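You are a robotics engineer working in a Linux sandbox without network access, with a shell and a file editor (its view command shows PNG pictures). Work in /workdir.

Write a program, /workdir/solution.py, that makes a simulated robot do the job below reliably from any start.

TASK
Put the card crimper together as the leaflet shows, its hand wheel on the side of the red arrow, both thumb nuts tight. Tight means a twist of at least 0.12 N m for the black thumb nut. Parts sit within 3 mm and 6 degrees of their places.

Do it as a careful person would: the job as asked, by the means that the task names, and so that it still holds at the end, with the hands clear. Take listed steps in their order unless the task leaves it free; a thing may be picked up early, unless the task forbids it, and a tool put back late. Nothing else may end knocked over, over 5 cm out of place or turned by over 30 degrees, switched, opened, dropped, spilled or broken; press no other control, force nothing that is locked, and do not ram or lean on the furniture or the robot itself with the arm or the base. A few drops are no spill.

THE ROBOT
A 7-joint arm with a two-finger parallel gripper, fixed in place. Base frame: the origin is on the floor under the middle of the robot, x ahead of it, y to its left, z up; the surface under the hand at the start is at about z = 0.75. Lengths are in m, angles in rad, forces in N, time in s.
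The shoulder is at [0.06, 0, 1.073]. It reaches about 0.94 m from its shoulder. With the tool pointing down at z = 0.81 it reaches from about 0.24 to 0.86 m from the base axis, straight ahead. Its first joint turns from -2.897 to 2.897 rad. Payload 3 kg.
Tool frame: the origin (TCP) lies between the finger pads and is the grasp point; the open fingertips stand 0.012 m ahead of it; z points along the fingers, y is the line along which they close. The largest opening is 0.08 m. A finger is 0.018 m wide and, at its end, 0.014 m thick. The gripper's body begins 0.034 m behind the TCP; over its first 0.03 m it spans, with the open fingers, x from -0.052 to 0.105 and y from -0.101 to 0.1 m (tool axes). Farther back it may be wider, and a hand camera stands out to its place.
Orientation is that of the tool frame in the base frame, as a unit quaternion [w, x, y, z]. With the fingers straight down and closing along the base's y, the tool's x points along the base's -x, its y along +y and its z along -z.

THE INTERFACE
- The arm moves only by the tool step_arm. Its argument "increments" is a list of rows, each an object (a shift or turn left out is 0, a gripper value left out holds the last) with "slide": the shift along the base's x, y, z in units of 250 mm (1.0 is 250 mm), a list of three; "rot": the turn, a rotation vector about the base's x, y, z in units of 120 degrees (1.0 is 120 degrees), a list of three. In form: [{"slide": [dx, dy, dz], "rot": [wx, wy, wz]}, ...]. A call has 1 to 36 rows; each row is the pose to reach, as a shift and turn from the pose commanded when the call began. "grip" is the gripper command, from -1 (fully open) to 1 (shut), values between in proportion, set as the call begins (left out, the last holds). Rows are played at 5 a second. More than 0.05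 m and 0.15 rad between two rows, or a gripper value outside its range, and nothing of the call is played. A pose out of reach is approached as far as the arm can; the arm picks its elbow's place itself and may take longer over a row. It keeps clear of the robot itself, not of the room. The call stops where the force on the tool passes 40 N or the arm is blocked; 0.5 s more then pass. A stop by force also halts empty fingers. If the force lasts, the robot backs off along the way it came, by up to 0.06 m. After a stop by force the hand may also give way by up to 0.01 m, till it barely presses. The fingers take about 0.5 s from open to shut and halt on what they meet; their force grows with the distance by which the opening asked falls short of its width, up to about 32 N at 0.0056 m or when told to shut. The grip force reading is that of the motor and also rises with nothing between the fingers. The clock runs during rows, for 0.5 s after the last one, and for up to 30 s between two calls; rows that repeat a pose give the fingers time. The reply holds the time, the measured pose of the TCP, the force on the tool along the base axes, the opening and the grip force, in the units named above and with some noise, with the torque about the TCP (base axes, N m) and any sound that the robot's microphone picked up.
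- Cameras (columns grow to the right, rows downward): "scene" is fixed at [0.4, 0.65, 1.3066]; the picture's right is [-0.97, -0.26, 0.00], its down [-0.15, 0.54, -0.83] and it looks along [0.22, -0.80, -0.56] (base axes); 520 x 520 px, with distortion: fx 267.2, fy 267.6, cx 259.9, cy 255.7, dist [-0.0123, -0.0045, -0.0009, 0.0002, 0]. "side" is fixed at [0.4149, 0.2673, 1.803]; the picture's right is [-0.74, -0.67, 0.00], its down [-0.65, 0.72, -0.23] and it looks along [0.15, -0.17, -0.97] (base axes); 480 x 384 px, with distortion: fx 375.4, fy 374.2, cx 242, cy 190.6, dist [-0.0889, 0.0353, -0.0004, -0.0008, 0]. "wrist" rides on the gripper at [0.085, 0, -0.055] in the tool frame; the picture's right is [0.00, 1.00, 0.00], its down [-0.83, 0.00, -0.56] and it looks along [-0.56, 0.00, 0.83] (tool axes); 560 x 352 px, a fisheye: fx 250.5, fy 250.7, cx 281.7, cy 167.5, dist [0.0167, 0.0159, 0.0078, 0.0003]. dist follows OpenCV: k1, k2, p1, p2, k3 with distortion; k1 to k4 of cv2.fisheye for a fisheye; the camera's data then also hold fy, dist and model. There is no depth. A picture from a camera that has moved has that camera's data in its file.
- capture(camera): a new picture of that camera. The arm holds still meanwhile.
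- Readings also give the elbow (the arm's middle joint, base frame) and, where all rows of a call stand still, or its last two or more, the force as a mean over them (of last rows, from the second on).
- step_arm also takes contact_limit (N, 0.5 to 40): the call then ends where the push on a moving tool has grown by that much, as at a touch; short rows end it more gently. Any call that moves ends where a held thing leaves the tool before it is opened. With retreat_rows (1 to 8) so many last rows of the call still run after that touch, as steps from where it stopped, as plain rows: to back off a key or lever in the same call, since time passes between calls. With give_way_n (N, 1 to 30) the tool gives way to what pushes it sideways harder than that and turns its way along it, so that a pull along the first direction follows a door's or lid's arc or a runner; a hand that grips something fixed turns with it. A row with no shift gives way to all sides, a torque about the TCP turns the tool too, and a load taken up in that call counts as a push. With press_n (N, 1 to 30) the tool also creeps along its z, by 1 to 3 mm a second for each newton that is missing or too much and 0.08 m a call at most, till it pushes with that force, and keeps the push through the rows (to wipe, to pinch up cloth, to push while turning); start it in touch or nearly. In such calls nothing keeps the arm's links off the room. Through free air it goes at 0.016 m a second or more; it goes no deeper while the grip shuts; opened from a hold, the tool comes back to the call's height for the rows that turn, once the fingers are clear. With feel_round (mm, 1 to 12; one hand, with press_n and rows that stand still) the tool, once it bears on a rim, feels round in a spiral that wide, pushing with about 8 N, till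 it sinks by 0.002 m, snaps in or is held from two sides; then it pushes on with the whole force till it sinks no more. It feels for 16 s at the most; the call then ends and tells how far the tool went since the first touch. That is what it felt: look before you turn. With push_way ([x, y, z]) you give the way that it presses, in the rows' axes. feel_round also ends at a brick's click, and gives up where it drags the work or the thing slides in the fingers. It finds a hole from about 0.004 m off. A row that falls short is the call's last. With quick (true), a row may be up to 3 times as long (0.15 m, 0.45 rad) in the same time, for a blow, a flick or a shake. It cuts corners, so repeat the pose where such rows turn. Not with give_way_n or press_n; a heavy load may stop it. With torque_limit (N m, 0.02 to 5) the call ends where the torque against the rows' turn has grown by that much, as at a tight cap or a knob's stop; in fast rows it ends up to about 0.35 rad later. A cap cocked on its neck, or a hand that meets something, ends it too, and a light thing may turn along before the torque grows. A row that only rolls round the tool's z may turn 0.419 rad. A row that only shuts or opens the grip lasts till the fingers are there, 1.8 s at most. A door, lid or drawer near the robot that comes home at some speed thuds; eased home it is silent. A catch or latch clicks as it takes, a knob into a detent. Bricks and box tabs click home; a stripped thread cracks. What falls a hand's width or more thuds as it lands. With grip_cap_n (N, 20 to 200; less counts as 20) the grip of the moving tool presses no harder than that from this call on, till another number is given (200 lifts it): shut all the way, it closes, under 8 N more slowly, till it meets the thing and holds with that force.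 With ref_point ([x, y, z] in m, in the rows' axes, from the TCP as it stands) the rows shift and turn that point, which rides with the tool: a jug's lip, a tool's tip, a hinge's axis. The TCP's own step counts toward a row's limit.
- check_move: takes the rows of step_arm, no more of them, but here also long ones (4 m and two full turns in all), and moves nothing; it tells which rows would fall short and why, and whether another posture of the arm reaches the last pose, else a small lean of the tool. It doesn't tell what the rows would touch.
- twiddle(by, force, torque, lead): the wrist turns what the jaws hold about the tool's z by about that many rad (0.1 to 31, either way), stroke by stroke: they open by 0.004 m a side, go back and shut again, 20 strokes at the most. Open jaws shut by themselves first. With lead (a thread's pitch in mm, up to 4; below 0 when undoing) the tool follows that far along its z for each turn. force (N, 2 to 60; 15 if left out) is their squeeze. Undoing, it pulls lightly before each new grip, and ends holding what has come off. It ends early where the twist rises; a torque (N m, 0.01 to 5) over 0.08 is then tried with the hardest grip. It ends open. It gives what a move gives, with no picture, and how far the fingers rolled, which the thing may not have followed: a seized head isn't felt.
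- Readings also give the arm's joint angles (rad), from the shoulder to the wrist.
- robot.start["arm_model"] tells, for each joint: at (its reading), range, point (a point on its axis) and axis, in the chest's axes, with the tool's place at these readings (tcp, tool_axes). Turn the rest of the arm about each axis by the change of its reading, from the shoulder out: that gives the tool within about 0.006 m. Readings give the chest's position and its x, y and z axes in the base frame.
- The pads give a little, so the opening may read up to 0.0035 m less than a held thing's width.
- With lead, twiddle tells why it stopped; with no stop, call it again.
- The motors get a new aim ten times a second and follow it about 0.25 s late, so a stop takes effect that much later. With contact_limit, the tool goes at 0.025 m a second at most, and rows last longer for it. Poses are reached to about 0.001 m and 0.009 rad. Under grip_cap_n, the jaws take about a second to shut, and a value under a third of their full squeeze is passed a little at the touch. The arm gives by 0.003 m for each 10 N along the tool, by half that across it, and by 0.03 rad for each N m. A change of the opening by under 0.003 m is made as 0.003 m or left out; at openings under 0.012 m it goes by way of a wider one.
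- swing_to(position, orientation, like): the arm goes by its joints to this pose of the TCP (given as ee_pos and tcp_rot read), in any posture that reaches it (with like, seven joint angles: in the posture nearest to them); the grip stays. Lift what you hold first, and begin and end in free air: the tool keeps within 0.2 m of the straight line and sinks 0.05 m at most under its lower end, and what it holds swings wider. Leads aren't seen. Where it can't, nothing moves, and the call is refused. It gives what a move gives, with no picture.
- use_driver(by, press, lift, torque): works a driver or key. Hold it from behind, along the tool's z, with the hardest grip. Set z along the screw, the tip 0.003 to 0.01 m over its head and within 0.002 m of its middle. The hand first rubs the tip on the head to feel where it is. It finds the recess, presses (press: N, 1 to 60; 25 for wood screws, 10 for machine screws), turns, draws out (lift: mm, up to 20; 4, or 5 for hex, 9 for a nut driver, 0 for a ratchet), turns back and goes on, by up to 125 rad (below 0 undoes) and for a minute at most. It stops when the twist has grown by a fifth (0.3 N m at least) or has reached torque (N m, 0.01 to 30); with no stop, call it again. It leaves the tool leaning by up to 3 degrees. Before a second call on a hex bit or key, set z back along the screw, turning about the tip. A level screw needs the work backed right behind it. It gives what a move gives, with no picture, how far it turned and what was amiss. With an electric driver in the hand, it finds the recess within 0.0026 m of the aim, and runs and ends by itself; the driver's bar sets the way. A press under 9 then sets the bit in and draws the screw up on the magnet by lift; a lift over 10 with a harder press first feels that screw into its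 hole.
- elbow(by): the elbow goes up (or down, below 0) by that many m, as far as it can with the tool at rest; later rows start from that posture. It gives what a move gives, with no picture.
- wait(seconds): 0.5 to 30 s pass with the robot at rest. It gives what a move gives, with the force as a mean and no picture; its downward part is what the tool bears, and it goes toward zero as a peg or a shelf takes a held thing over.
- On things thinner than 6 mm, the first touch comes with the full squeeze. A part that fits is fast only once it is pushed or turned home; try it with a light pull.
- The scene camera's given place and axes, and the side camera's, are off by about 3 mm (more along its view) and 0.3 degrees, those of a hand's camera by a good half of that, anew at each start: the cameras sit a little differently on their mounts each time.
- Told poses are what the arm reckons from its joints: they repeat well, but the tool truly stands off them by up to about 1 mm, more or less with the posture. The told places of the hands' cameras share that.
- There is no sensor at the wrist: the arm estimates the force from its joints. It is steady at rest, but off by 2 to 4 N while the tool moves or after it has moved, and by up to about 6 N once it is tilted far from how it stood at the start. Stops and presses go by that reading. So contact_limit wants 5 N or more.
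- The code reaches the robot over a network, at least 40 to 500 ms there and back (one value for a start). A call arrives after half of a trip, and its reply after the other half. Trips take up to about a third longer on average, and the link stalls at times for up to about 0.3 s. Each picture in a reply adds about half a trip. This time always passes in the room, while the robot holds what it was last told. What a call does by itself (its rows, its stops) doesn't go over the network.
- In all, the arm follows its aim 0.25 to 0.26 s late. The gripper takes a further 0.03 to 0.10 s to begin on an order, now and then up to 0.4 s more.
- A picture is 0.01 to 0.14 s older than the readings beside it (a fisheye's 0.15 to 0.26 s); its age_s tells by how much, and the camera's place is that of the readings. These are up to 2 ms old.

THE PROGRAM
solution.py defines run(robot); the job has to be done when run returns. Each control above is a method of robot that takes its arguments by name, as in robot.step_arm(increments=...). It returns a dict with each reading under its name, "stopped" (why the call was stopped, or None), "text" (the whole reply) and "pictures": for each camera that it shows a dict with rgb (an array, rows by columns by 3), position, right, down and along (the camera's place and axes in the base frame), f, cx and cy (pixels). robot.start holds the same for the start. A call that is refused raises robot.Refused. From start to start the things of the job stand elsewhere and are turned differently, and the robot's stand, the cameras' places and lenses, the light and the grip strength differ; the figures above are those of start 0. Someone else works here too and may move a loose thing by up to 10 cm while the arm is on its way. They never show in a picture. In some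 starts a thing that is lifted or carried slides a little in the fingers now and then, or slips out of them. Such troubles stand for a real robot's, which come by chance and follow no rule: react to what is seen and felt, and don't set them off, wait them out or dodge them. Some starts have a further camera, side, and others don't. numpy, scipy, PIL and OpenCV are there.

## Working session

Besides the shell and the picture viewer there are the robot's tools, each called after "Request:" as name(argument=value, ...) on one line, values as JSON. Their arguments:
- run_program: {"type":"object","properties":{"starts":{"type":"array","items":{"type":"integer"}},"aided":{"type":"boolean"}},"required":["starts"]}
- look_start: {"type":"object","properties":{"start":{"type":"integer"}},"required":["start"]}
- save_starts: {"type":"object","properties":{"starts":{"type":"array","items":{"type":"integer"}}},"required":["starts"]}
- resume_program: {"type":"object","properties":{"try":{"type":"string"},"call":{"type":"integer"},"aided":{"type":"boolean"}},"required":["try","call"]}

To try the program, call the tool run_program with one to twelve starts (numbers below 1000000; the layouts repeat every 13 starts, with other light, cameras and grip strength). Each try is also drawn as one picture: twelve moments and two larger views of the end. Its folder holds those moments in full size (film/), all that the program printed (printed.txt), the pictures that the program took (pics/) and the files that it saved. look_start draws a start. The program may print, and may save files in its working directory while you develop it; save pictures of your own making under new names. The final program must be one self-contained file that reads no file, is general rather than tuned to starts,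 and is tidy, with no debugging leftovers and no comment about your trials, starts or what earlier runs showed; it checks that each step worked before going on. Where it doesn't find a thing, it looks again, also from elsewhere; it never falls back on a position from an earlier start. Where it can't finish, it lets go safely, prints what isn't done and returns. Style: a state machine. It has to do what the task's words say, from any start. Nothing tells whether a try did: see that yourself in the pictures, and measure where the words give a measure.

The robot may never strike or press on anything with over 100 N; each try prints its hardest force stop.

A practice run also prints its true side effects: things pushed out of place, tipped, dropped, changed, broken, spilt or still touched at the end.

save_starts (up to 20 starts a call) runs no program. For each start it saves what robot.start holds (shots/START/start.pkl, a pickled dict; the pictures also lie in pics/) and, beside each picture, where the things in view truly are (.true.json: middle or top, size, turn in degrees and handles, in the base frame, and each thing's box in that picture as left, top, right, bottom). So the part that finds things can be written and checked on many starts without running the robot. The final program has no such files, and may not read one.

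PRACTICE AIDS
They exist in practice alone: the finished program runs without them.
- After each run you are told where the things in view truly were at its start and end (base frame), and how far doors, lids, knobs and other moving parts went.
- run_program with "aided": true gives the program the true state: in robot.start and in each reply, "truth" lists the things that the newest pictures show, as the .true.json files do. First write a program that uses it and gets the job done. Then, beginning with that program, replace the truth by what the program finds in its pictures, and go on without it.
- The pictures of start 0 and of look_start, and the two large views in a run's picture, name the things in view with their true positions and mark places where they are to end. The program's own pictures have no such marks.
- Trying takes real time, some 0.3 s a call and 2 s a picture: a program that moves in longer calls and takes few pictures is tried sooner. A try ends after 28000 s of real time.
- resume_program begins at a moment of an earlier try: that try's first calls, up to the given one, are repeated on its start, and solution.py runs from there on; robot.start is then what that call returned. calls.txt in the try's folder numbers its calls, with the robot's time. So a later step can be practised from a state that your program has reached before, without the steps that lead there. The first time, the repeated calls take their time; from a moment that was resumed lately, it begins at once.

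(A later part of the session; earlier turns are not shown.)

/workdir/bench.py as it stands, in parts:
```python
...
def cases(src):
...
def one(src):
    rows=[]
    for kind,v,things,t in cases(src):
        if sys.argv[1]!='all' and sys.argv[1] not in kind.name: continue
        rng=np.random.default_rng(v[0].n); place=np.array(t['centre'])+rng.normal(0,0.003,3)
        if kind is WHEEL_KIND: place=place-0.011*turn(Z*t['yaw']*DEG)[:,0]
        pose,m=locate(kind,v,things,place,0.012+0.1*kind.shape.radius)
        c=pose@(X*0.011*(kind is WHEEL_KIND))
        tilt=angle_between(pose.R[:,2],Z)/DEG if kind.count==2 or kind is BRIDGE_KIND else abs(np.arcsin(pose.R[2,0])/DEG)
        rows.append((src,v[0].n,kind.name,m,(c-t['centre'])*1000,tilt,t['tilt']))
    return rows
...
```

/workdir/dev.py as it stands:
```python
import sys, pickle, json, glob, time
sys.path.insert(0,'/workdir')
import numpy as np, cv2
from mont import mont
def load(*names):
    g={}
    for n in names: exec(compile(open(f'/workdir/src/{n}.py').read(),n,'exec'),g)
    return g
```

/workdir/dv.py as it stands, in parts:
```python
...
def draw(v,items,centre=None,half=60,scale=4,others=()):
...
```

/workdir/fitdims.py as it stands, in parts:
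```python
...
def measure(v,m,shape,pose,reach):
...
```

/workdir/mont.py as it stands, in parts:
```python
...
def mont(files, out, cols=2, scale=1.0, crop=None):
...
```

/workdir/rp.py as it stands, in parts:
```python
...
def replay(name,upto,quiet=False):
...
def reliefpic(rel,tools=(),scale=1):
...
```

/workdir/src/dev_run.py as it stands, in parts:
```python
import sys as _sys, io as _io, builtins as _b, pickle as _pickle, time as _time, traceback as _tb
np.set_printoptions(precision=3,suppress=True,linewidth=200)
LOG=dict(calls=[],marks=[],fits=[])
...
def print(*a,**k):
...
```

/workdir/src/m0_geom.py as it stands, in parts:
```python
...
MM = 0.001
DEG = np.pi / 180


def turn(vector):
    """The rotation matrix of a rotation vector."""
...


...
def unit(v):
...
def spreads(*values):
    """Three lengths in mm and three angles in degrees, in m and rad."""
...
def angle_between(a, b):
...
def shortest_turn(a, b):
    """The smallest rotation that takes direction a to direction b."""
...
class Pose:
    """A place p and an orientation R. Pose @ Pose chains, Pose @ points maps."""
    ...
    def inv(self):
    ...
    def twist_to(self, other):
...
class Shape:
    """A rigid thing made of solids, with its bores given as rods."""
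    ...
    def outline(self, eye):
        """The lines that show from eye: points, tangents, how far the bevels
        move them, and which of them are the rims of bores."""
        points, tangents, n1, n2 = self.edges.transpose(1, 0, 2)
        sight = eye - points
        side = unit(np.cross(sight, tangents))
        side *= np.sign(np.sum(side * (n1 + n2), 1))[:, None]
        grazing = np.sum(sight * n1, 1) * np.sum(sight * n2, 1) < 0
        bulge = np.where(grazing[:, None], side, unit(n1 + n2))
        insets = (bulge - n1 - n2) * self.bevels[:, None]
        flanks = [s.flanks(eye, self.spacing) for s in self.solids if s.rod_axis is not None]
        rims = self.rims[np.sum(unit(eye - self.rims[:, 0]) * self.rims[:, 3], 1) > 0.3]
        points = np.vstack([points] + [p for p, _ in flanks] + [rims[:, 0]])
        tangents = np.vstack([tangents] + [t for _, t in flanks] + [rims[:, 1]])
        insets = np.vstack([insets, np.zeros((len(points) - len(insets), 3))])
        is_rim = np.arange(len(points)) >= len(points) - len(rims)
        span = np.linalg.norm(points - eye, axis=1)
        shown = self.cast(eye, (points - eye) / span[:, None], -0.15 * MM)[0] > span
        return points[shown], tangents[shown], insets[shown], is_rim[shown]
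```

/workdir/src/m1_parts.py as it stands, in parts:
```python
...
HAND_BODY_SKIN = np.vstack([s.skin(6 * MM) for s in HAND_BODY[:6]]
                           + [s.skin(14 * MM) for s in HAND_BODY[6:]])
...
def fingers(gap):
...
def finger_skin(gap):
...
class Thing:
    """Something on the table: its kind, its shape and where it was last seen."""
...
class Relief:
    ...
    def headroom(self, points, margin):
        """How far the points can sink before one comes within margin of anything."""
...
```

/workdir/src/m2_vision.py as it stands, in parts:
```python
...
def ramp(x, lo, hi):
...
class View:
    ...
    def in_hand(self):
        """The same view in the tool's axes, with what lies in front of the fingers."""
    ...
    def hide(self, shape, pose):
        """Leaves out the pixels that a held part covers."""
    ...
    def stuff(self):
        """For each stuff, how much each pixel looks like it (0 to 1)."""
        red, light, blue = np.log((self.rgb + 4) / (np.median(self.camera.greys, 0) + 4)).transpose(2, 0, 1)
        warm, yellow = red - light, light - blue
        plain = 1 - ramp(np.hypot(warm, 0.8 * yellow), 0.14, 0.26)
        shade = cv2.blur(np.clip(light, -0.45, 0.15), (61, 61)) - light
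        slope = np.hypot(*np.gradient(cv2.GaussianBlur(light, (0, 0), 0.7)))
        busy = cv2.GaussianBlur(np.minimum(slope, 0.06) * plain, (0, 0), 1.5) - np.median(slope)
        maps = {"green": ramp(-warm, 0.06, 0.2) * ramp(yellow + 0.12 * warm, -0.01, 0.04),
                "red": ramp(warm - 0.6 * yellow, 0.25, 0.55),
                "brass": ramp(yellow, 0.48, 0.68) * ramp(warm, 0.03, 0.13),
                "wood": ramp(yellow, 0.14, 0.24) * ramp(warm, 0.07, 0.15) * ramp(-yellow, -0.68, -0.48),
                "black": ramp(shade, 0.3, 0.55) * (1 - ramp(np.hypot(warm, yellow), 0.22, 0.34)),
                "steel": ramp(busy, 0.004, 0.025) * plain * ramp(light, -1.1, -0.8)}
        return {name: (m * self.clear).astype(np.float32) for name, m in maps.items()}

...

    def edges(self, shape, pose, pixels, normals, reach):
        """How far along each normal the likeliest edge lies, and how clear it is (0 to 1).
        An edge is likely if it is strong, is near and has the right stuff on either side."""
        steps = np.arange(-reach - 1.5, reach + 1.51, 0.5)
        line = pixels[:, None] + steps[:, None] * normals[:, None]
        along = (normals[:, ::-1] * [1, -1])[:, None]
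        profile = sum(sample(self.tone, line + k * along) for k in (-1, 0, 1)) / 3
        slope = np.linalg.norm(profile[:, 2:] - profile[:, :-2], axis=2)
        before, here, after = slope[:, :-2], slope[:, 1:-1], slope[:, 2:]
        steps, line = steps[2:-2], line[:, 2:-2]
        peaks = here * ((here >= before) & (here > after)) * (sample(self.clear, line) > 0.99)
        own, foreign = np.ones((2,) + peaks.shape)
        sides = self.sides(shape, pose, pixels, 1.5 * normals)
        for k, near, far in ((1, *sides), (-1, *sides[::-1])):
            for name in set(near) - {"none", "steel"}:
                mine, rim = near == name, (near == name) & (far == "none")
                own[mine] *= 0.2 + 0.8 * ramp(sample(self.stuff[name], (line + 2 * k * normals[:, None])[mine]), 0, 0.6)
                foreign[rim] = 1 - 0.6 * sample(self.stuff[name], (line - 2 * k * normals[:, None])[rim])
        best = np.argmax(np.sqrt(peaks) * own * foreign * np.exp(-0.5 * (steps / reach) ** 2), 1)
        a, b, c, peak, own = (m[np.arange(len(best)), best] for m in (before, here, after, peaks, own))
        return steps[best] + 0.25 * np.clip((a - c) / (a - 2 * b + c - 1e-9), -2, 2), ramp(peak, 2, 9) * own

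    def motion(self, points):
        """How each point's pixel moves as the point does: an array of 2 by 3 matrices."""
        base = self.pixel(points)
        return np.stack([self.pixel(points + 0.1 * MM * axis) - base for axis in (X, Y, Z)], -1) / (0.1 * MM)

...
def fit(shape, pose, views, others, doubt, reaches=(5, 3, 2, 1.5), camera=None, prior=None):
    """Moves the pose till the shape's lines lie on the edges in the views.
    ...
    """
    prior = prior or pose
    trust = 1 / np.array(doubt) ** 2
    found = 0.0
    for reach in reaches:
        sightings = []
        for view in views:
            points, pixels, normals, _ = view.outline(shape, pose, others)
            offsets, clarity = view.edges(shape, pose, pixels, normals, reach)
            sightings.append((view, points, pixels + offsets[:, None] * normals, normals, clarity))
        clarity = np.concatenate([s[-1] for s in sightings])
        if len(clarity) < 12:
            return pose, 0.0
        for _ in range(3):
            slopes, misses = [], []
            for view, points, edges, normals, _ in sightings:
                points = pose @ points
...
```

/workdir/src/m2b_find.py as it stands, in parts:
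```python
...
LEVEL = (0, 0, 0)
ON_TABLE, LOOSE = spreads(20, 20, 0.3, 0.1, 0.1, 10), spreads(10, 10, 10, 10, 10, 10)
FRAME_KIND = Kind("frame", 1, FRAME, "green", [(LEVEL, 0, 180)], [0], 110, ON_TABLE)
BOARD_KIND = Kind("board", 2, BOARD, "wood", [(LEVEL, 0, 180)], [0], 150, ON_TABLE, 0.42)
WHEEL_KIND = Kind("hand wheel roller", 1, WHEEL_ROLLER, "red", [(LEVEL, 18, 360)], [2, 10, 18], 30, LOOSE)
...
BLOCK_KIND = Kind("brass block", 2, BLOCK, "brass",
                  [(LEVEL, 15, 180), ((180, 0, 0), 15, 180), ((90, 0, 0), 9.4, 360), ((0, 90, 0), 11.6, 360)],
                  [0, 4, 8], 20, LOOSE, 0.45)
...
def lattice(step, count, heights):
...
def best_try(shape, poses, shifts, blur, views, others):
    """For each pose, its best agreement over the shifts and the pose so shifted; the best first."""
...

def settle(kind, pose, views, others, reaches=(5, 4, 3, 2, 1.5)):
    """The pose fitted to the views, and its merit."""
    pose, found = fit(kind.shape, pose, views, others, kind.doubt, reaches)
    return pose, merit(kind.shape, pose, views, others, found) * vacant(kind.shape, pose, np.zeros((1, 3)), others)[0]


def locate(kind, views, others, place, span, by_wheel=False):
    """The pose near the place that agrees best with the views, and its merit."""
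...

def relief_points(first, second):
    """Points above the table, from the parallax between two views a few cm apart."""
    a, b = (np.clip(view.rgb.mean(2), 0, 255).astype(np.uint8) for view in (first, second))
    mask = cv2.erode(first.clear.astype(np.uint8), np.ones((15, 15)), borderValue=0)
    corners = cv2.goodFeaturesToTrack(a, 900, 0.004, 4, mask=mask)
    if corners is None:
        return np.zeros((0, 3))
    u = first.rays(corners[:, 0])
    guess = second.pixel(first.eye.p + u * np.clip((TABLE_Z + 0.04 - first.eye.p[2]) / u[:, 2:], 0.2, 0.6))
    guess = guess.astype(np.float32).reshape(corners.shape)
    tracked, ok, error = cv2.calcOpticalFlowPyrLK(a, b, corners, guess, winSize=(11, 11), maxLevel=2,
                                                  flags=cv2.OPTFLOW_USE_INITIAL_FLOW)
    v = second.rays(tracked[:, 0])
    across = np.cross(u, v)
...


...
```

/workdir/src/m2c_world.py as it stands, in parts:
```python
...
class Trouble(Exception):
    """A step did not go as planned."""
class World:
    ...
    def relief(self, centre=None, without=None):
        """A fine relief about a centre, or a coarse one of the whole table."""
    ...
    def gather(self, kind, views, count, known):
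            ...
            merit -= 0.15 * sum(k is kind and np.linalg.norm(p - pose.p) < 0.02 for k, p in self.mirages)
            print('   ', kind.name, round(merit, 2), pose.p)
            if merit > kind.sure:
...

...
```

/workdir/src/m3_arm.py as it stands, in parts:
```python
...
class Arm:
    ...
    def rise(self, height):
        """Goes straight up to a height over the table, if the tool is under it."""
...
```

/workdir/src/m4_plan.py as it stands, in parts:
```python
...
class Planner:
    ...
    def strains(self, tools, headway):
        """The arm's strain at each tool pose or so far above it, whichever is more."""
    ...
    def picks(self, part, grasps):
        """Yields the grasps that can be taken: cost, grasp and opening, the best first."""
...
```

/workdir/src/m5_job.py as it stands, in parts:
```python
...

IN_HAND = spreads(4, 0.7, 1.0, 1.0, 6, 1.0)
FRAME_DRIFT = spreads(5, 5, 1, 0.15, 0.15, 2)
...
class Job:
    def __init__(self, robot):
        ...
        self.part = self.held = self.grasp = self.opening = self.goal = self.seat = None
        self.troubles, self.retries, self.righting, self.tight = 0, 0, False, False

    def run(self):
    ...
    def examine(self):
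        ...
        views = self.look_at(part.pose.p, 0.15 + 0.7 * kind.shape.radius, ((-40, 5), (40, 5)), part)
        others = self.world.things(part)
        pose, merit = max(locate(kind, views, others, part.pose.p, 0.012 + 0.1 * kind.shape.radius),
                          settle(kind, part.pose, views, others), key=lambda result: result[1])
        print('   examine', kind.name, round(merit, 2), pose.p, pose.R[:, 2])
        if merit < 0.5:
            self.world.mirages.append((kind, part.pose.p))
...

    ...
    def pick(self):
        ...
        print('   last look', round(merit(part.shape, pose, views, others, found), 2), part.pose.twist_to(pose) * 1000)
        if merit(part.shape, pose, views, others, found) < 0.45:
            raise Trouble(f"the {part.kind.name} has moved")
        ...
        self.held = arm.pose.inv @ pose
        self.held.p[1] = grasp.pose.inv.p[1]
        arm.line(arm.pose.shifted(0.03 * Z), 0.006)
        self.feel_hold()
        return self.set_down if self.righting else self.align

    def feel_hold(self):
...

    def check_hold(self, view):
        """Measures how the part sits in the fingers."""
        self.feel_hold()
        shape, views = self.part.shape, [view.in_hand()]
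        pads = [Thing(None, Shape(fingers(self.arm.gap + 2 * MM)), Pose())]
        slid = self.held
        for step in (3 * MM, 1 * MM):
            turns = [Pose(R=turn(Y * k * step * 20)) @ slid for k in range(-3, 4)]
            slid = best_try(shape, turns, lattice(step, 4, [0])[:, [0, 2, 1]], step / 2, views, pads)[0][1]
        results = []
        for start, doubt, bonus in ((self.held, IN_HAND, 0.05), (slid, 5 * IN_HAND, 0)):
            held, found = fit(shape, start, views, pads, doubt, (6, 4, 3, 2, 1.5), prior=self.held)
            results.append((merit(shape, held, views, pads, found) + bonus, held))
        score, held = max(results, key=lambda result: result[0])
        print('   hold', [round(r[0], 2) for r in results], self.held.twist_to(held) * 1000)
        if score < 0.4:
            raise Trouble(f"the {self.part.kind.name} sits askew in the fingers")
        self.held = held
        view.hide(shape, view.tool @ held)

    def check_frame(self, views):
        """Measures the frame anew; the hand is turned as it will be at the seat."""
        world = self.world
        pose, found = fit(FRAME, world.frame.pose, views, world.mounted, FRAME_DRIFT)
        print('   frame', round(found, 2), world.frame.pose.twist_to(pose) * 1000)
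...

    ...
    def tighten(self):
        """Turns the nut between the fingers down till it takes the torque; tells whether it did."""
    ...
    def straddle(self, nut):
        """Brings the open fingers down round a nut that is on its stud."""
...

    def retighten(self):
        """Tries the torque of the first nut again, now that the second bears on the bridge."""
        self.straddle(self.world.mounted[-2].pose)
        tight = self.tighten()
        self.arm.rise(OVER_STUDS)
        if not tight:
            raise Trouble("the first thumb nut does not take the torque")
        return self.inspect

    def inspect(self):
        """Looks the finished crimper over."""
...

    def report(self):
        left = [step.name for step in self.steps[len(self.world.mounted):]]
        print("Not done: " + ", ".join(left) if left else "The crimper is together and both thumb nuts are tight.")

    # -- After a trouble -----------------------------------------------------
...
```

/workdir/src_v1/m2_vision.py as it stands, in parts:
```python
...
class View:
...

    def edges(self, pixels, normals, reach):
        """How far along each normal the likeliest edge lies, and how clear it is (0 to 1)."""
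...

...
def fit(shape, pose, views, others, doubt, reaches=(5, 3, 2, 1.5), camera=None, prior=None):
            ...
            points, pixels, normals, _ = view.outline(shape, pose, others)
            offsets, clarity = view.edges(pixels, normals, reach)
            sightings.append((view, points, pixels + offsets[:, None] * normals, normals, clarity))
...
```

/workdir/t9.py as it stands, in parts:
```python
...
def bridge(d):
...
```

View /workdir/v/a.png

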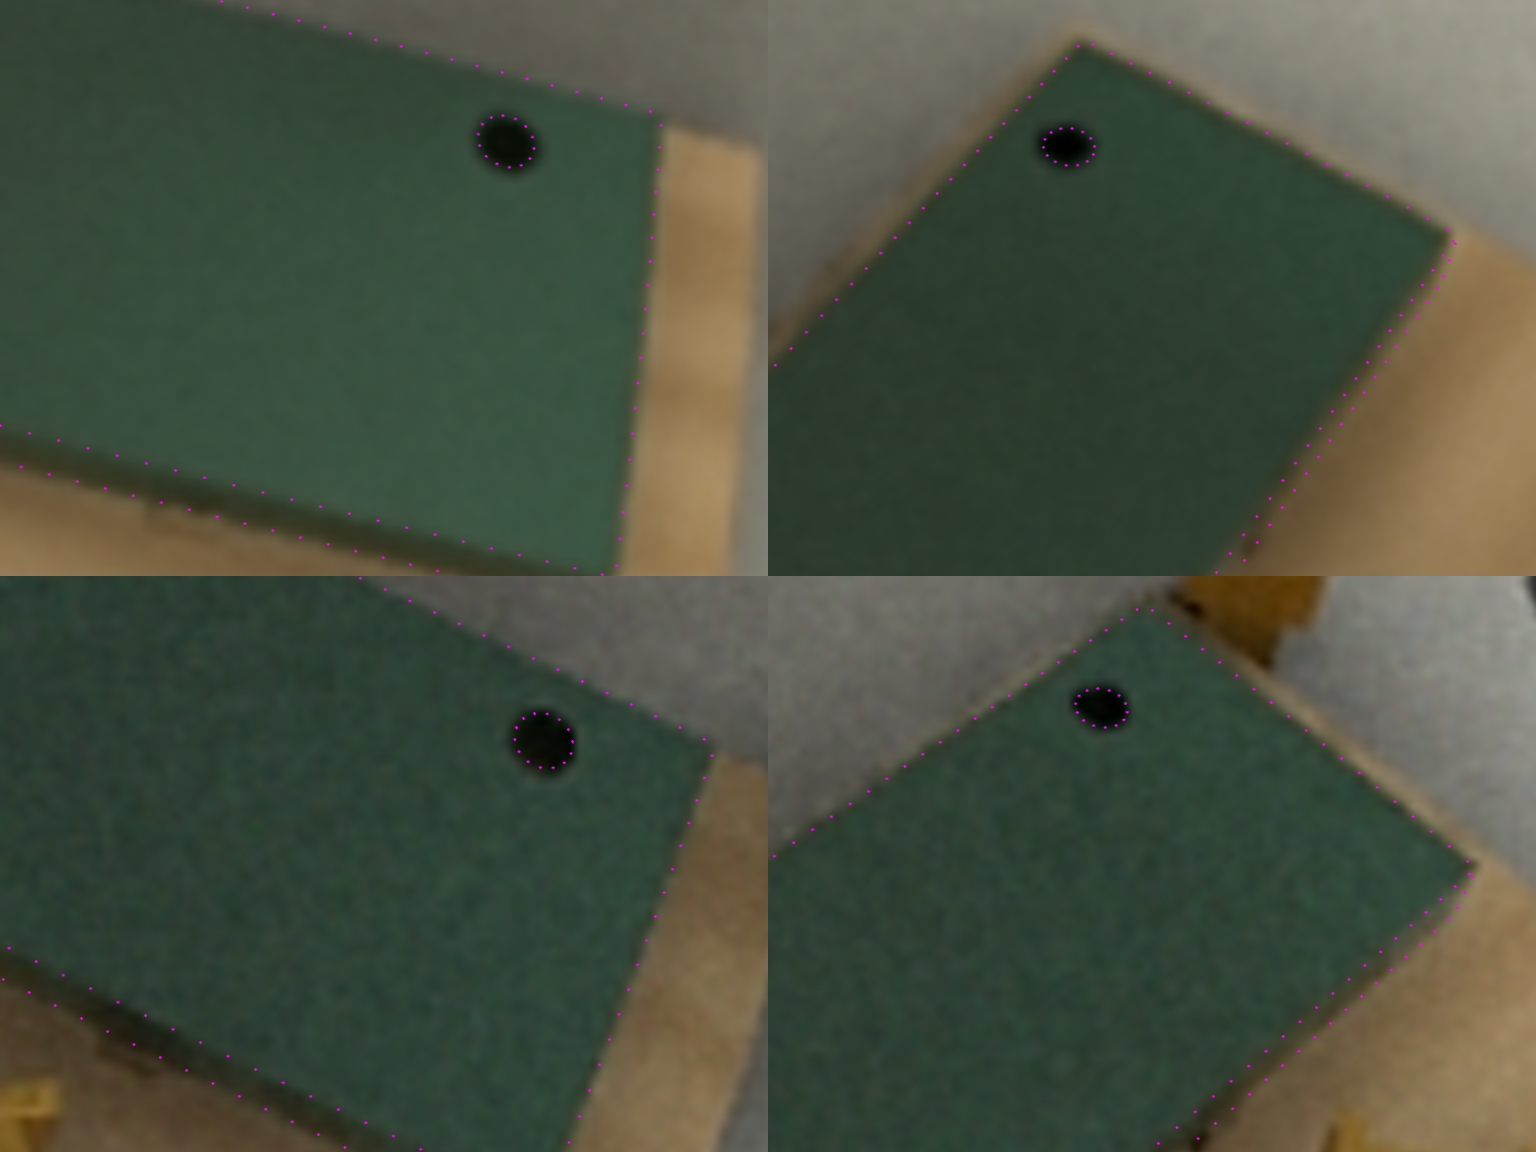

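```bash
cd /workdir && cp src/m2_vision.py /tmp/m2_stuffaware.py && python3 - <<'E'
def sub(f,a,b,n=1):
    s=open(f).read(); assert s.count(a)>=1,(f,a); open(f,'w').write(s.replace(a,b) if n==0 else s.replace(a,b,n))
f='src/m0_geom.py'
sub(f,'''        points, tangents, n1, n2 = self.edges.transpose(1, 0, 2)
        sight = eye - points
''','''        facing = np.sum(unit(eye - self.edges[:, :1]) * self.edges[:, 2:], 2).max(1) > GRAZING
        points, tangents, n1, n2 = self.edges[facing].transpose(1, 0, 2)
        sight = eye - points
''')
sub(f,'''        grazing = np.sum(sight * n1, 1) * np.sum(sight * n2, 1) < 0
        bulge = np.where(grazing[:, None], side, unit(n1 + n2))
        insets = (bulge - n1 - n2) * self.bevels[:, None]''','''        bounding = np.sum(sight * n1, 1) * np.sum(sight * n2, 1) < 0
        bulge = np.where(bounding[:, None], side, unit(n1 + n2))
        insets = (bulge - n1 - n2) * self.bevels[facing, None]''')
sub(f,'''        move them, and which of them are the rims of bores."""''','''        move them, and which of them are the rims of bores. A face that is
        seen at a grazing angle mirrors what is behind it, so its far edge is left out."""''')
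sub(f,'DEG = np.pi / 180\n','DEG = np.pi / 180\nGRAZING = 0.25\n')
E
OMP_NUM_THREADS=1 python3 bench.py bridge;  python3 - <<'E'
f='/workdir/src/m2_vision.py'
s=open(f).read()
i=s.index('        own, foreign = np.ones');j=s.index('    def motion(')
s=s[:i]+'''        best = np.argmax(np.sqrt(peaks) * np.exp(-0.5 * (steps / reach) ** 2), 1)
        a, b, c, peak = (m[np.arange(len(best)), best] for m in (before, here, after, peaks))
        return steps[best] + 0.25 * np.clip((a - c) / (a - 2 * b + c - 1e-9), -2, 2), ramp(peak, 2, 9)

'''+s[j:]
s=s.replace('def edges(self, shape, pose, pixels, normals, reach)','def edges(self, pixels, normals, reach)').replace('view.edges(shape, pose, pixels','view.edges(pixels').replace('''(0 to 1).
        An edge is likely if it is strong, is near and has the right stuff on either side."""''','(0 to 1)."""')
open(f,'w').write(s)
E
OMP_NUM_THREADS=1 python3 bench.py all
```

```text
bridge             n17 merit min 0.59 med 0.64 mean [ 0.7  0.  -1.1  2.5] sd [1.  0.9 1.4 2.6]
      3 31 0.67 [ 2.  -0.1 -2.3  6. ] 0
      5 30 0.64 [ 2.4  0.4 -1.1  6. ] 0
      6 32 0.69 [ 1.8 -1.3 -1.1  6.5] 0
      8 30 0.69 [ 1.9 -0.7 -0.7  6.6] 0
      11 32 0.62 [ 1.5 -0.4 -2.3  2.5] 0
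      12 34 0.6 [ 1.7  2.3 -6.1  3.1] 0
      014_start6 168 0.69 [ 1.9 -1.2 -1.3  6.2] 0
brass block        n31 merit min 0.47 med 0.82 mean [ 0.  -0.  -0.5  0.7] sd [0.5 0.5 0.7 0.6]
      4 40 0.88 [ 0.1  0.1 -2.4  0.6] 0
      5 38 0.47 [ 0.2 -0.8  0.6  3.2] 0
bridge             n17 merit min 0.66 med 0.75 mean [-0.2  0.  -0.6  0.9] sd [0.4 0.5 0.7 0.5]
      12 34 0.69 [-0.9 -0.  -2.3  1.6] 0
hand wheel roller  n21 merit min 0.52 med 0.76 mean [ 0.2 -0.1 -0.9 -5.4] sd [ 0.5  0.5  1.3 26.1]
      3 23 0.78 [-1.   0.7  2.9  0.5] 0
      4 23 0.77 [  -0.3   -0.1   -1.1 -121.9] 124
      7 22 0.75 [ 1.2 -0.1 -2.6  0.2] 0
      014_start0 77 0.52 [ 0.6 -0.6 -3.7  1.4] 0
plain roller       n15 merit min 0.62 med 0.79 mean [ 0.4  0.  -0.9 -3.8] sd [ 0.5  0.6  0.9 13.1]
      3 27 0.79 [-0.4  1.4 -2.6  0.5] 0
      7 26 0.68 [  0.1  -0.3   0.  -52.1] 53
      12 30 0.62 [ 0.2 -0.8 -0.7 -8.5] 9
thumb nut          n31 merit min 0.65 med 0.82 mean [ 0.1 -0.1 -0.2  1. ] sd [0.5 0.5 0.7 0.9]
```

```bash
cd /workdir && python3 - <<'E'
def sub(f,a,b,n=1):
    s=open(f).read(); assert s.count(a)>=1,(f,a); open(f,'w').write(s.replace(a,b) if n==0 else s.replace(a,b,n))
f='src/m2b_find.py'
sub(f,'''def settle(kind, pose, views, others, reaches=(5, 4, 3, 2, 1.5)):
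    """The pose fitted to the views, and its merit."""
    pose, found = fit(kind.shape, pose, views, others, kind.doubt, reaches)
''','''def settle(kind, pose, views, others, reaches=(5, 4, 3, 2, 1.5), doubt=None):
    """The pose fitted to the views, and its merit."""
    pose, found = fit(kind.shape, pose, views, others, kind.doubt if doubt is None else doubt, reaches)
''')
sub(f,'''def relief_points(''','''def measure(kind, guess, views, others):
    """The pose of a part from close views, and its merit. One that seems to lie
    almost flat is taken to lie flat, unless the views speak against that."""
    pose, score = max(locate(kind, views, others, guess.p, 0.012 + 0.1 * kind.shape.radius),
                      settle(kind, guess, views, others), key=lambda result: result[1])
    up = max((pose.R @ rest.R[2] for rest in kind.rests), key=lambda way: way[2])
    if angle_between(up, Z) < 5 * DEG:
        flat = settle(kind, Pose(pose.p, shortest_turn(up, Z) @ pose.R), views, others, (3, 2, 1.5), FLAT)
        if flat[1] > score - 0.03:
            return flat
    return pose, score


def relief_points(''')
sub(f,'''ON_TABLE, LOOSE = spreads(20, 20, 0.3, 0.1, 0.1, 10), spreads(10, 10, 10, 10, 10, 10)
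''','''ON_TABLE = spreads(20, 20, 0.3, 0.1, 0.1, 10)
FLAT = spreads(10, 10, 10, 0.03, 0.03, 10)
LOOSE = spreads(10, 10, 10, 10, 10, 10)
''')
sub('bench.py','locate(kind,v,things,place,0.012+0.1*kind.shape.radius)','measure(kind,Pose(place+[0,0,0.05]),v,things)')
f='src/m5_job.py'
sub(f,'''        others = self.world.things(part)
        pose, merit = max(locate(kind, views, others, part.pose.p, 0.012 + 0.1 * kind.shape.radius),
                          settle(kind, part.pose, views, others), key=lambda result: result[1])
''','''        pose, merit = measure(kind, part.pose, views, self.world.things(part))
''')
E
OMP_NUM_THREADS=1 python3 bench.py all
cat > t12.py <<'E'
from bench import *
ims=[]
for src,n,K in ((5,38,BLOCK_KIND),('014_start0',77,WHEEL_KIND)):
  for kind,v,things,t in cases(src):
    if v[0].n==n:
        q,g=measure(kind,Pose(np.array(t['centre'])+[0,0,.05]),v,things)
        for x in v:
            ims.append(draw(x,[(kind.shape,q)],q.p,(48,36) if K is BLOCK_KIND else (128,96),8 if K is BLOCK_KIND else 3))
mont(ims,'v/a.png',2,1)
E
OMP_NUM_THREADS=1 python3 t12.py
```

```text
brass block        n31 merit min 0.45 med 0.82 mean [-0.  -0.  -0.6  0. ] sd [0.5 0.5 0.7 0.2]
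      4 40 0.87 [ 0.   0.1 -2.4  0. ] 0
      5 38 0.45 [ 0.8 -0.9 -0.4  0. ] 0
bridge             n17 merit min 0.66 med 0.76 mean [-0.2 -0.  -0.4  0.1] sd [0.4 0.5 0.7 0.4]
      12 34 0.69 [-0.9 -0.  -2.3  1.6] 0
hand wheel roller  n21 merit min 0.52 med 0.76 mean [ 0.2 -0.1 -0.9 -5.7] sd [ 0.4  0.5  1.2 26. ]
      3 23 0.78 [-1.   0.7  2.9  0.5] 0
      4 23 0.77 [  -0.3   -0.1   -1.1 -121.9] 124
      7 22 0.75 [ 1.1 -0.1 -2.4  0. ] 0
      014_start0 77 0.52 [ 0.6 -0.6 -3.7  1.4] 0
plain roller       n15 merit min 0.62 med 0.79 mean [ 0.4  0.  -0.9 -4. ] sd [ 0.5  0.6  0.9 13. ]
      3 27 0.79 [-0.4  1.4 -2.6  0.5] 0
      7 26 0.68 [  0.1  -0.3   0.  -52.1] 53
      12 30 0.62 [ 0.2 -0.9 -0.5 -9. ] 9
thumb nut          n31 merit min 0.65 med 0.82 mean [ 0.  -0.  -0.2  0.1] sd [0.5 0.5 0.7 0.5]
```

View /workdir/v/a.png

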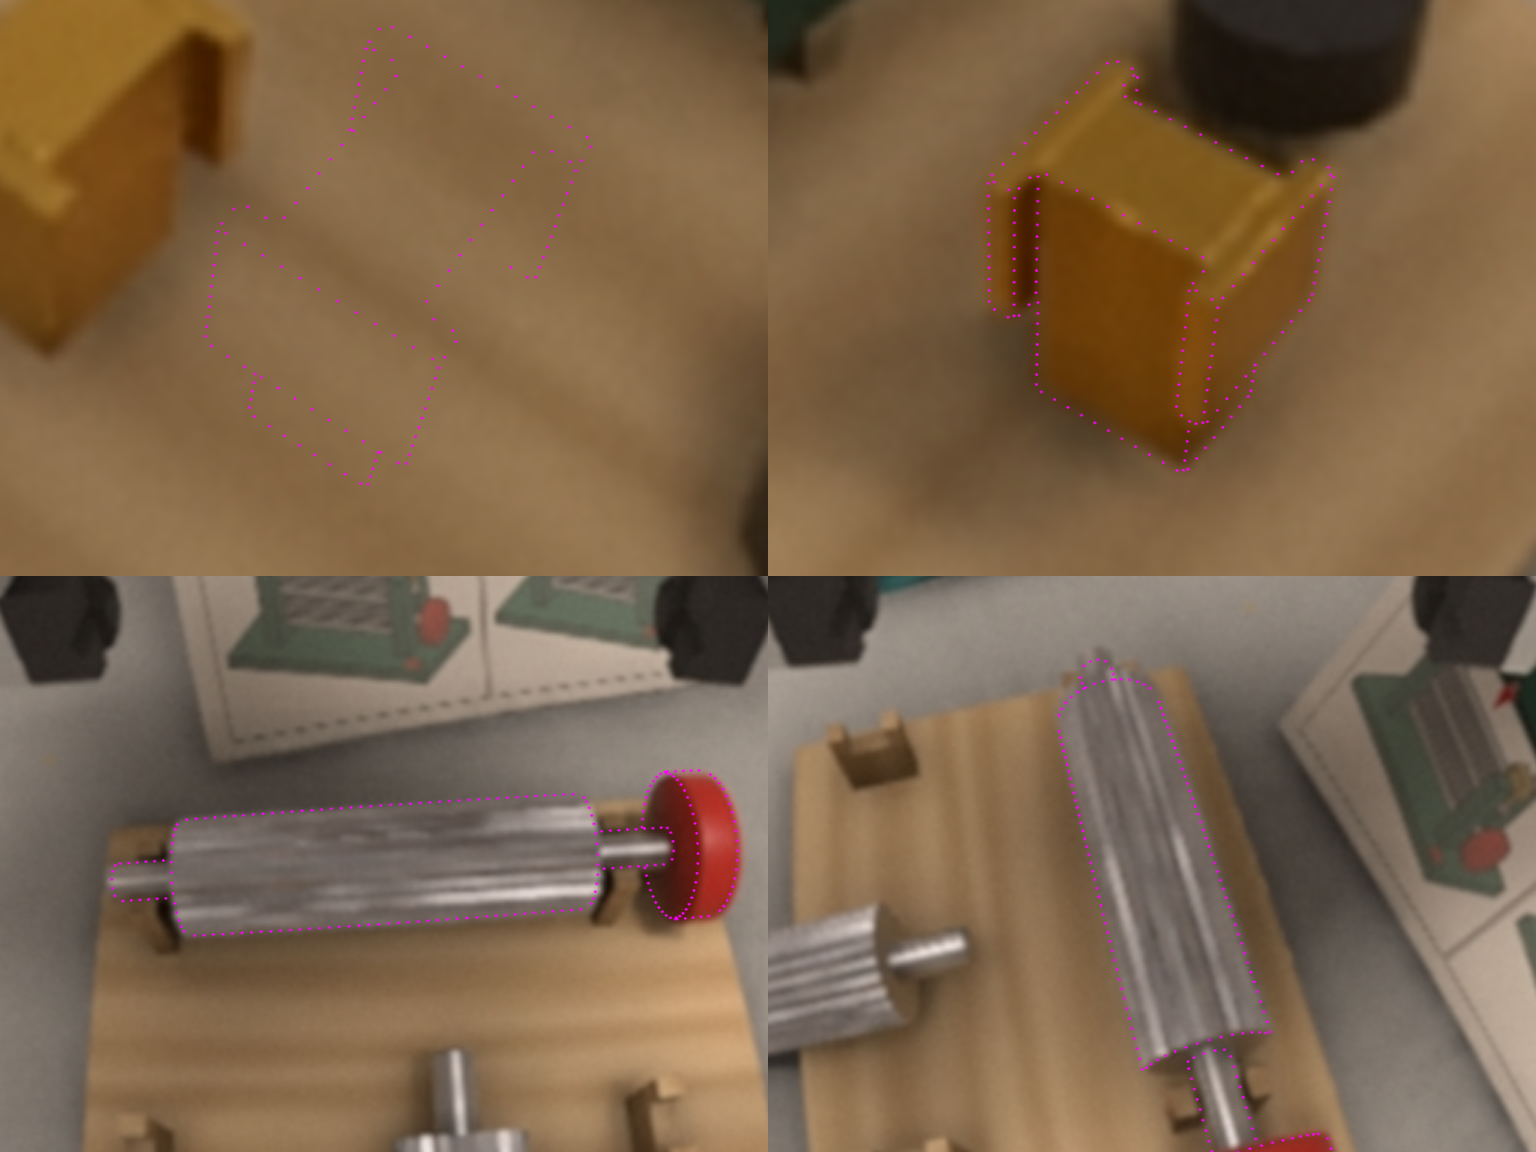

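```bash
cd /workdir && python3 - <<'E'
def sub(f,a,b,n=1):
    s=open(f).read(); assert s.count(a)>=1,(f,a); open(f,'w').write(s.replace(a,b) if n==0 else s.replace(a,b,n))
f='src/m5_job.py'
s=open(f).read()
i=s.index('    def check_hold(');j=s.index('    def check_frame(')
s=s[:i]+'''    def check_hold(self, view):
        """Measures how the part sits in the fingers: as it did, or slid to a new place."""
        self.feel_hold()
        shape, newest = self.part.shape, [view.in_hand()]
        pads = [Thing(None, Shape(fingers(self.arm.gap + 2 * MM)), Pose())]
        slid = self.held
        for step in (3 * MM, 1 * MM):
            turns = [Pose(R=turn(Y * k * step * 20)) @ slid for k in range(-3, 4)]
            slid = best_try(shape, turns, lattice(step, 4, [0])[:, [0, 2, 1]], step / 2, newest, pads)[0][1]
        kept, _ = fit(shape, self.held, self.hold_views + newest, pads, FIRM_HOLD, (4, 3, 2, 1.5), prior=self.first_held)
        results = [(kept, 0.04)] + [(fit(shape, start, newest, pads, SLID_HOLD, (6, 4, 3, 2, 1.5), prior=kept)[0], 0)
                                    for start in (kept, slid)]
        scores = [rate(shape, pose, newest, pads) + bonus for pose, bonus in results]
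        best = int(np.argmax(scores))
        print('   hold', best, np.round(scores, 2), self.held.twist_to(results[best][0]) * 1000)
        if scores[best] < 0.4:
            raise Trouble(f"the {self.part.kind.name} sits askew in the fingers")
        self.held = results[best][0]
        if best > 0:
            self.first_held, self.hold_views = self.held, []
        self.hold_views += newest
        view.hide(shape, view.tool @ self.held)

'''+s[j:]
i=s.index('    def retighten(');j=s.index('    def report(')
s=s[:i]+'''    def retighten(self):
        """Tries the torque of the first nut again, now that the second bears on the bridge."""
        self.straddle(self.world.mounted[-2].pose)
        if not self.tighten():
            raise Trouble("the first thumb nut does not take the torque")
        self.finished = True
        self.arm.rise(0.3)
        return self.report

'''+s[j:]
open(f,'w').write(s)
sub(f,'IN_HAND = spreads(4, 0.7, 1.0, 1.0, 6, 1.0)','''FIRM_HOLD = spreads(0.6, 0.3, 0.25, 0.4, 0.25, 0.4)
SLID_HOLD = spreads(10, 1, 5, 2, 15, 2)''')
sub(f,'''        self.held.p[1] = grasp.pose.inv.p[1]
''','''        self.held.p[1] = grasp.pose.inv.p[1]
        self.first_held, self.hold_views = self.held, []
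''')
sub(f,'''        left = [step.name for step in self.steps[len(self.world.mounted):]]
        print("Not done: " + ", ".join(left) if left else "The crimper is together and both thumb nuts are tight.")
''','''        if self.finished:
            print("The crimper is together and both thumb nuts are tight.")
        else:
            left = [f"fitting {step.name}" for step in self.steps[len(self.world.mounted):]]
            print("Not done: " + ", ".join(left + ["the last check of the thumb nuts"]))
''')
sub(f,'''            return self.inspect
''','''            return self.retighten
''')
sub(f,'''        self.troubles, self.retries, self.righting, self.tight = 0, 0, False, False
''','''        self.first_held, self.hold_views = None, []
        self.troubles = self.retries = 0
        self.righting = self.tight = self.finished = False
''')
sub(f,'if merit < 0.5:','if merit < 0.42:')
sub(f,'others, found) < 0.45:','others, found) < 0.38:')
sub('src/m2b_find.py','''def settle(''','''def rate(shape, pose, views, others):
    """The merit of a pose as it is."""
    return merit(shape, pose, views, others, fit(shape, pose, views, others, [1e-6] * 6, (1.5,))[1])


def settle(''')
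sub('src/dev_run.py','np.set_printoptions(precision=3,suppress=True,linewidth=200)',"np.set_printoptions(precision=2,suppress=True,linewidth=200,legacy='1.25')")
E
sed -i "s/round(merit, 2), pose.p/round(merit, 2), pose.p * 1000/" src/m5_job.py src/m2c_world.py; ./b.sh
```

```text
(no output)
```

Request:
run_program(starts=[1,3,4,5], aided=true)

```text
start 1: the program ran to its end; ended at 876 s after 275 calls; force stops 0; side effects: none; picture: runs/015_start1/film.png
truly, at the start (base frame, m): crimper frame middle [0.474, -0.396, 0.82], turned -66.0 degrees; hand wheel roller middle [0.811, -0.214, 0.776], turned -8.0 degrees; plain roller middle [0.7, -0.113, 0.776], turned -128.0 degrees; brass pressure block middle [0.339, -0.549, 0.773], turned -140.0 degrees; brass pressure block middle [0.319, -0.591, 0.773], turned 140.0 degrees; crimper bridge middle [0.383, -0.626, 0.771], turned -132.0 degrees; black thumb nut middle [0.377, -0.506, 0.766], turned -132.0 degrees; black thumb nut middle [0.239, -0.594, 0.762], turned -175.0 degrees; bridge board middle [0.353, -0.6, 0.758], turned -132.0 degrees
truly, at the end (base frame, m): crimper frame middle [0.474, -0.395, 0.82], turned -66.0 degrees; hand wheel roller middle [0.479, -0.406, 0.794], turned -66.0 degrees; plain roller middle [0.473, -0.395, 0.83], turned 114.0 degrees; brass pressure block middle [0.446, -0.331, 0.851], turned -66.0 degrees; brass pressure block middle [0.502, -0.459, 0.851], turned 114.0 degrees; crimper bridge middle [0.474, -0.394, 0.871], turned -67.0 degrees; black thumb nut middle [0.519, -0.452, 0.885], turned 122.0 degrees; black thumb nut middle [0.428, -0.339, 0.885], turned 98.0 degrees; crimper leaflet middle [0.638, -0.66, 0.883], turned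 -138.0 degrees; bridge board middle [0.354, -0.6, 0.758], turned -132.0 degrees; roller cradle middle [0.721, -0.189, 0.769], turned -142.0 degrees
(275) The crimper is together and both thumb nuts are tight.

start 3: the program ran to its end; ended at 1567 s after 757 calls; force stops 0; side effects: none; picture: runs/015_start3/film.png
truly, at the start (base frame, m): crimper frame middle [0.671, 0.196, 0.82], turned 91.0 degrees; hand wheel roller middle [0.721, 0.463, 0.785], turned -80.0 degrees; plain roller middle [0.598, 0.476, 0.776], turned 155.0 degrees; brass pressure block middle [0.568, -0.031, 0.759], turned -94.0 degrees; brass pressure block middle [0.668, -0.172, 0.773], turned 147.0 degrees; crimper bridge middle [0.727, -0.078, 0.771], turned -92.0 degrees; black thumb nut middle [0.684, 0.052, 0.758], turned 178.0 degrees; black thumb nut middle [0.648, 0.056, 0.763], turned -9.0 degrees; bridge board middle [0.687, -0.077, 0.758], turned -92.0 degrees
truly, at the end (base frame, m): crimper frame middle [0.671, 0.196, 0.82], turned 91.0 degrees; hand wheel roller middle [0.671, 0.206, 0.794], turned 91.0 degrees; plain roller middle [0.672, 0.196, 0.83], turned 91.0 degrees; brass pressure block middle [0.672, 0.126, 0.851], turned 91.0 degrees; brass pressure block middle [0.67, 0.267, 0.851], turned -89.0 degrees; crimper bridge middle [0.671, 0.196, 0.871], turned -90.0 degrees; black thumb nut middle [0.684, 0.052, 0.758], turned 178.0 degrees; black thumb nut middle [0.648, 0.056, 0.763], turned -9.0 degrees; bridge board middle [0.687, -0.077, 0.758], turned -92.0 degrees; crimper leaflet middle [0.933, 0.172, 0.883], turned -91.0 degrees
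(137) examine: the brass block is not where it was seen
(181) set_down: the brass block sits askew in the fingers
(222) examine: the brass block is not where it was seen
(276) pick: the brass block has slipped out
(311) examine: the hand has no room to take the brass block
(419) verify: the bridge is not home
(449) verify: the bridge is not home
(479) verify: the bridge is not home
(492) align: stopped in row 5: the held thing left the tool; the commanded pose is now the measured one
(541) examine: the hand has no room to take the bridge
(606) examine: the hand has no room to take the thumb nut
(640) examine: the hand has no room to take the thumb nut
(687) examine: the hand has no room to take the thumb nut
(721) examine: the hand has no room to take the thumb nut
(755) examine: the hand has no room to take the thumb nut
(757) Not done: fitting a thumb nut, fitting a thumb nut, the last check of the thumb nuts

start 4: the program ran to its end; ended at 871 s after 292 calls; force stops 0; side effects: none; picture: runs/015_start4/film.png
truly, at the start (base frame, m): crimper frame middle [0.565, 0.007, 0.82], turned 169.0 degrees; hand wheel roller middle [0.8, 0.203, 0.771], turned -84.0 degrees; plain roller middle [0.564, 0.244, 0.773], turned 32.0 degrees; brass pressure block middle [0.703, -0.391, 0.765], turned -52.0 degrees; brass pressure block middle [0.61, -0.204, 0.773], turned 114.0 degrees; crimper bridge middle [0.71, -0.249, 0.771], turned -94.0 degrees; black thumb nut middle [0.596, -0.254, 0.766], turned -67.0 degrees; black thumb nut middle [0.616, -0.301, 0.766], turned 80.0 degrees; bridge board middle [0.67, -0.247, 0.758], turned -94.0 degrees; roller cradle middle [0.667, 0.216, 0.769], turned -90.0 degrees; crimper leaflet middle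 [0.917, -0.062, 0.883], turned -91.0 degrees
truly, at the end (base frame, m): crimper frame middle [0.565, 0.007, 0.82], turned 168.0 degrees; hand wheel roller middle [0.554, 0.009, 0.794], turned 169.0 degrees; plain roller middle [0.565, 0.007, 0.83], turned 168.0 degrees; brass pressure block middle [0.633, -0.008, 0.851], turned -12.0 degrees; brass pressure block middle [0.496, 0.021, 0.851], turned 168.0 degrees; crimper bridge middle [0.564, 0.007, 0.871], turned -12.0 degrees; black thumb nut middle [0.492, 0.002, 0.885], turned 180.0 degrees; black thumb nut middle [0.637, 0.011, 0.885], turned 100.0 degrees; roller cradle middle [0.667, 0.216, 0.769], turned -90.0 degrees; bridge board middle [0.67, -0.247, 0.758], turned -94.0 degrees
(132) verify: a brass block is not home
(292) The crimper is together and both thumb nuts are tight.

start 5: the program ran to its end; ended at 1366 s after 583 calls; force stops 0; side effects: none; picture: runs/015_start5/film.png
truly, at the start (base frame, m): crimper frame middle [0.476, 0.608, 0.82], turned 62.0 degrees; hand wheel roller middle [0.318, 0.842, 0.785], turned -67.0 degrees; plain roller middle [0.223, 0.786, 0.776], turned -100.0 degrees; brass pressure block middle [0.579, 0.337, 0.762], turned 40.0 degrees; brass pressure block middle [0.596, 0.424, 0.773], turned -137.0 degrees; crimper bridge middle [0.656, 0.486, 0.771], turned -45.0 degrees; black thumb nut middle [0.56, 0.498, 0.766], turned -164.0 degrees; black thumb nut middle [0.661, 0.385, 0.766], turned 79.0 degrees
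truly, at the end (base frame, m): crimper frame middle [0.476, 0.608, 0.82], turned 62.0 degrees; hand wheel roller middle [0.318, 0.842, 0.785], turned -67.0 degrees; plain roller middle [0.223, 0.786, 0.776], turned -100.0 degrees; brass pressure block middle [0.579, 0.337, 0.762], turned 40.0 degrees; brass pressure block middle [0.596, 0.424, 0.773], turned -137.0 degrees; crimper bridge middle [0.656, 0.486, 0.771], turned -45.0 degrees; black thumb nut middle [0.56, 0.498, 0.766], turned -164.0 degrees; black thumb nut middle [0.661, 0.385, 0.766], turned 79.0 degrees; roller cradle middle [0.278, 0.826, 0.769], turned -67.0 degrees; crimper leaflet middle [0.642, 0.803, 0.883], turned -44.0 degrees; teal t-shirt middle [0.067, 1.029, 0.782], its own corners (two of the hem, then the upper outer ends) [[0.119, 1.088, 0.751], [0.074, 1.032, 0.751], [-0.038, 1.064, 0.751], [0.16, 1.014, 0.751]], the middle of its top edge [-0.009, 0.986, 0.755], 20% lying open
(45) examine: the hand has no room to take the hand wheel roller
(80) examine: the hand has no room to take the hand wheel roller
(114) examine: the hand has no room to take the hand wheel roller
(163) examine: the hand has no room to take the hand wheel roller
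(198) examine: the hand has no room to take the hand wheel roller
(232) examine: the hand has no room to take the hand wheel roller
(280) examine: the hand has no room to take the hand wheel roller
(314) examine: the hand has no room to take the hand wheel roller
(349) examine: the hand has no room to take the hand wheel roller
(397) examine: the hand has no room to take the hand wheel roller
(431) examine: the hand has no room to take the hand wheel roller
(465) examine: the hand has no room to take the hand wheel roller
(513) examine: the hand has no room to take the hand wheel roller
(547) examine: the hand has no room to take the hand wheel roller
(581) examine: the hand has no room to take the hand wheel roller
(583) Not done: fitting the hand wheel roller, fitting the plain roller, fitting a brass block, fitting a brass block, fitting the bridge, fitting a thumb n
```

```bash
cd /workdir && cat > t14.py <<'E'
from rp import *
J=replay('015_start5',45)
W=J.world; part=J.part; P=J.planner; K=J.arm.kinematics
print(K.shoulder,K.range.T)
g=J.step.grasps; tools=[part.pose@x.pose for x in g]
st=P.strains(tools,0.05); st0=P.strains(tools,0.0)
print(len(g),np.isfinite(st).sum(),np.isfinite(st0).sum())
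around,bare=W.relief(part.pose.p),W.relief(part.pose.p,part)
for x,t,s in list(zip(g,tools,st)):
    if np.isfinite(s) and x.pose.p[0]==0: print(x.pose.p*1000,x.pose.R[:,2],x.pose.R[0,0]>0,round(s,2),round(around.headroom(t@finger_skin(0.046),0.001)*1000,1),round(around.headroom(t@HAND_BODY_SKIN,0.002)*1000,1))
pk=list(P.picks(part,g)); print(len(pk),[(round(c,2),x.pose.p,x.pose.R[:,2]) for c,x,o in pk[:5]])
mont([reliefpic(around),reliefpic(W.relief())],'v/a.png',2)
E
OMP_NUM_THREADS=1 python3 t14.py
```

```text
SWEEP 0
    frame 0.77 [477.948 606.258 748.687]
OVERVIEW 13
CALIBRATE 30
   found 0.83771807 mount [ 1.123 -1.181 -3.362 -3.703  0.333  1.037]
    board 0.55 [628.57  456.601 749.762]
    board 0.45 [280.615 825.846 749.65 ]
    bridge 0.81 [657.094 484.926 770.818]
    hand wheel roller 0.8 [315.128 852.255 783.163]
    plain roller 0.77 [224.201 785.021 775.6  ]
    brass block 0.55 [579.828 335.65  760.732]
    brass block 0.69 [596.183 422.274 773.779]
    thumb nut 0.78 [662.169 384.38  765.971]
    thumb nut 0.81 [561.171 496.589 766.157]
   fittings [0.11 0.12 0.27 0.69]
   fittings [1.03 1.41 0.23 0.16]
EXAMINE 39
   examine hand wheel roller 0.71 [315.021 851.44  784.093] [-0.  0.  1.]
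examine: the hand has no room to take the hand wheel roller
RECOVER 45
[0.06  0.    1.073] [[-2.862 -1.728 -2.862  0.105 -2.862 -0.576 -3.648]
 [ 2.862  1.728  2.862  3.037  2.862  3.124  2.077]]
900 14 14
[ 0.    -1.124  2.782] [-0.588  0.303 -0.75 ] False 2.6 -29.4 -30.9
[ 0.    -2.622  6.49 ] [-0.588  0.303 -0.75 ] False 2.38 -23.0 -28.4
0 []
```

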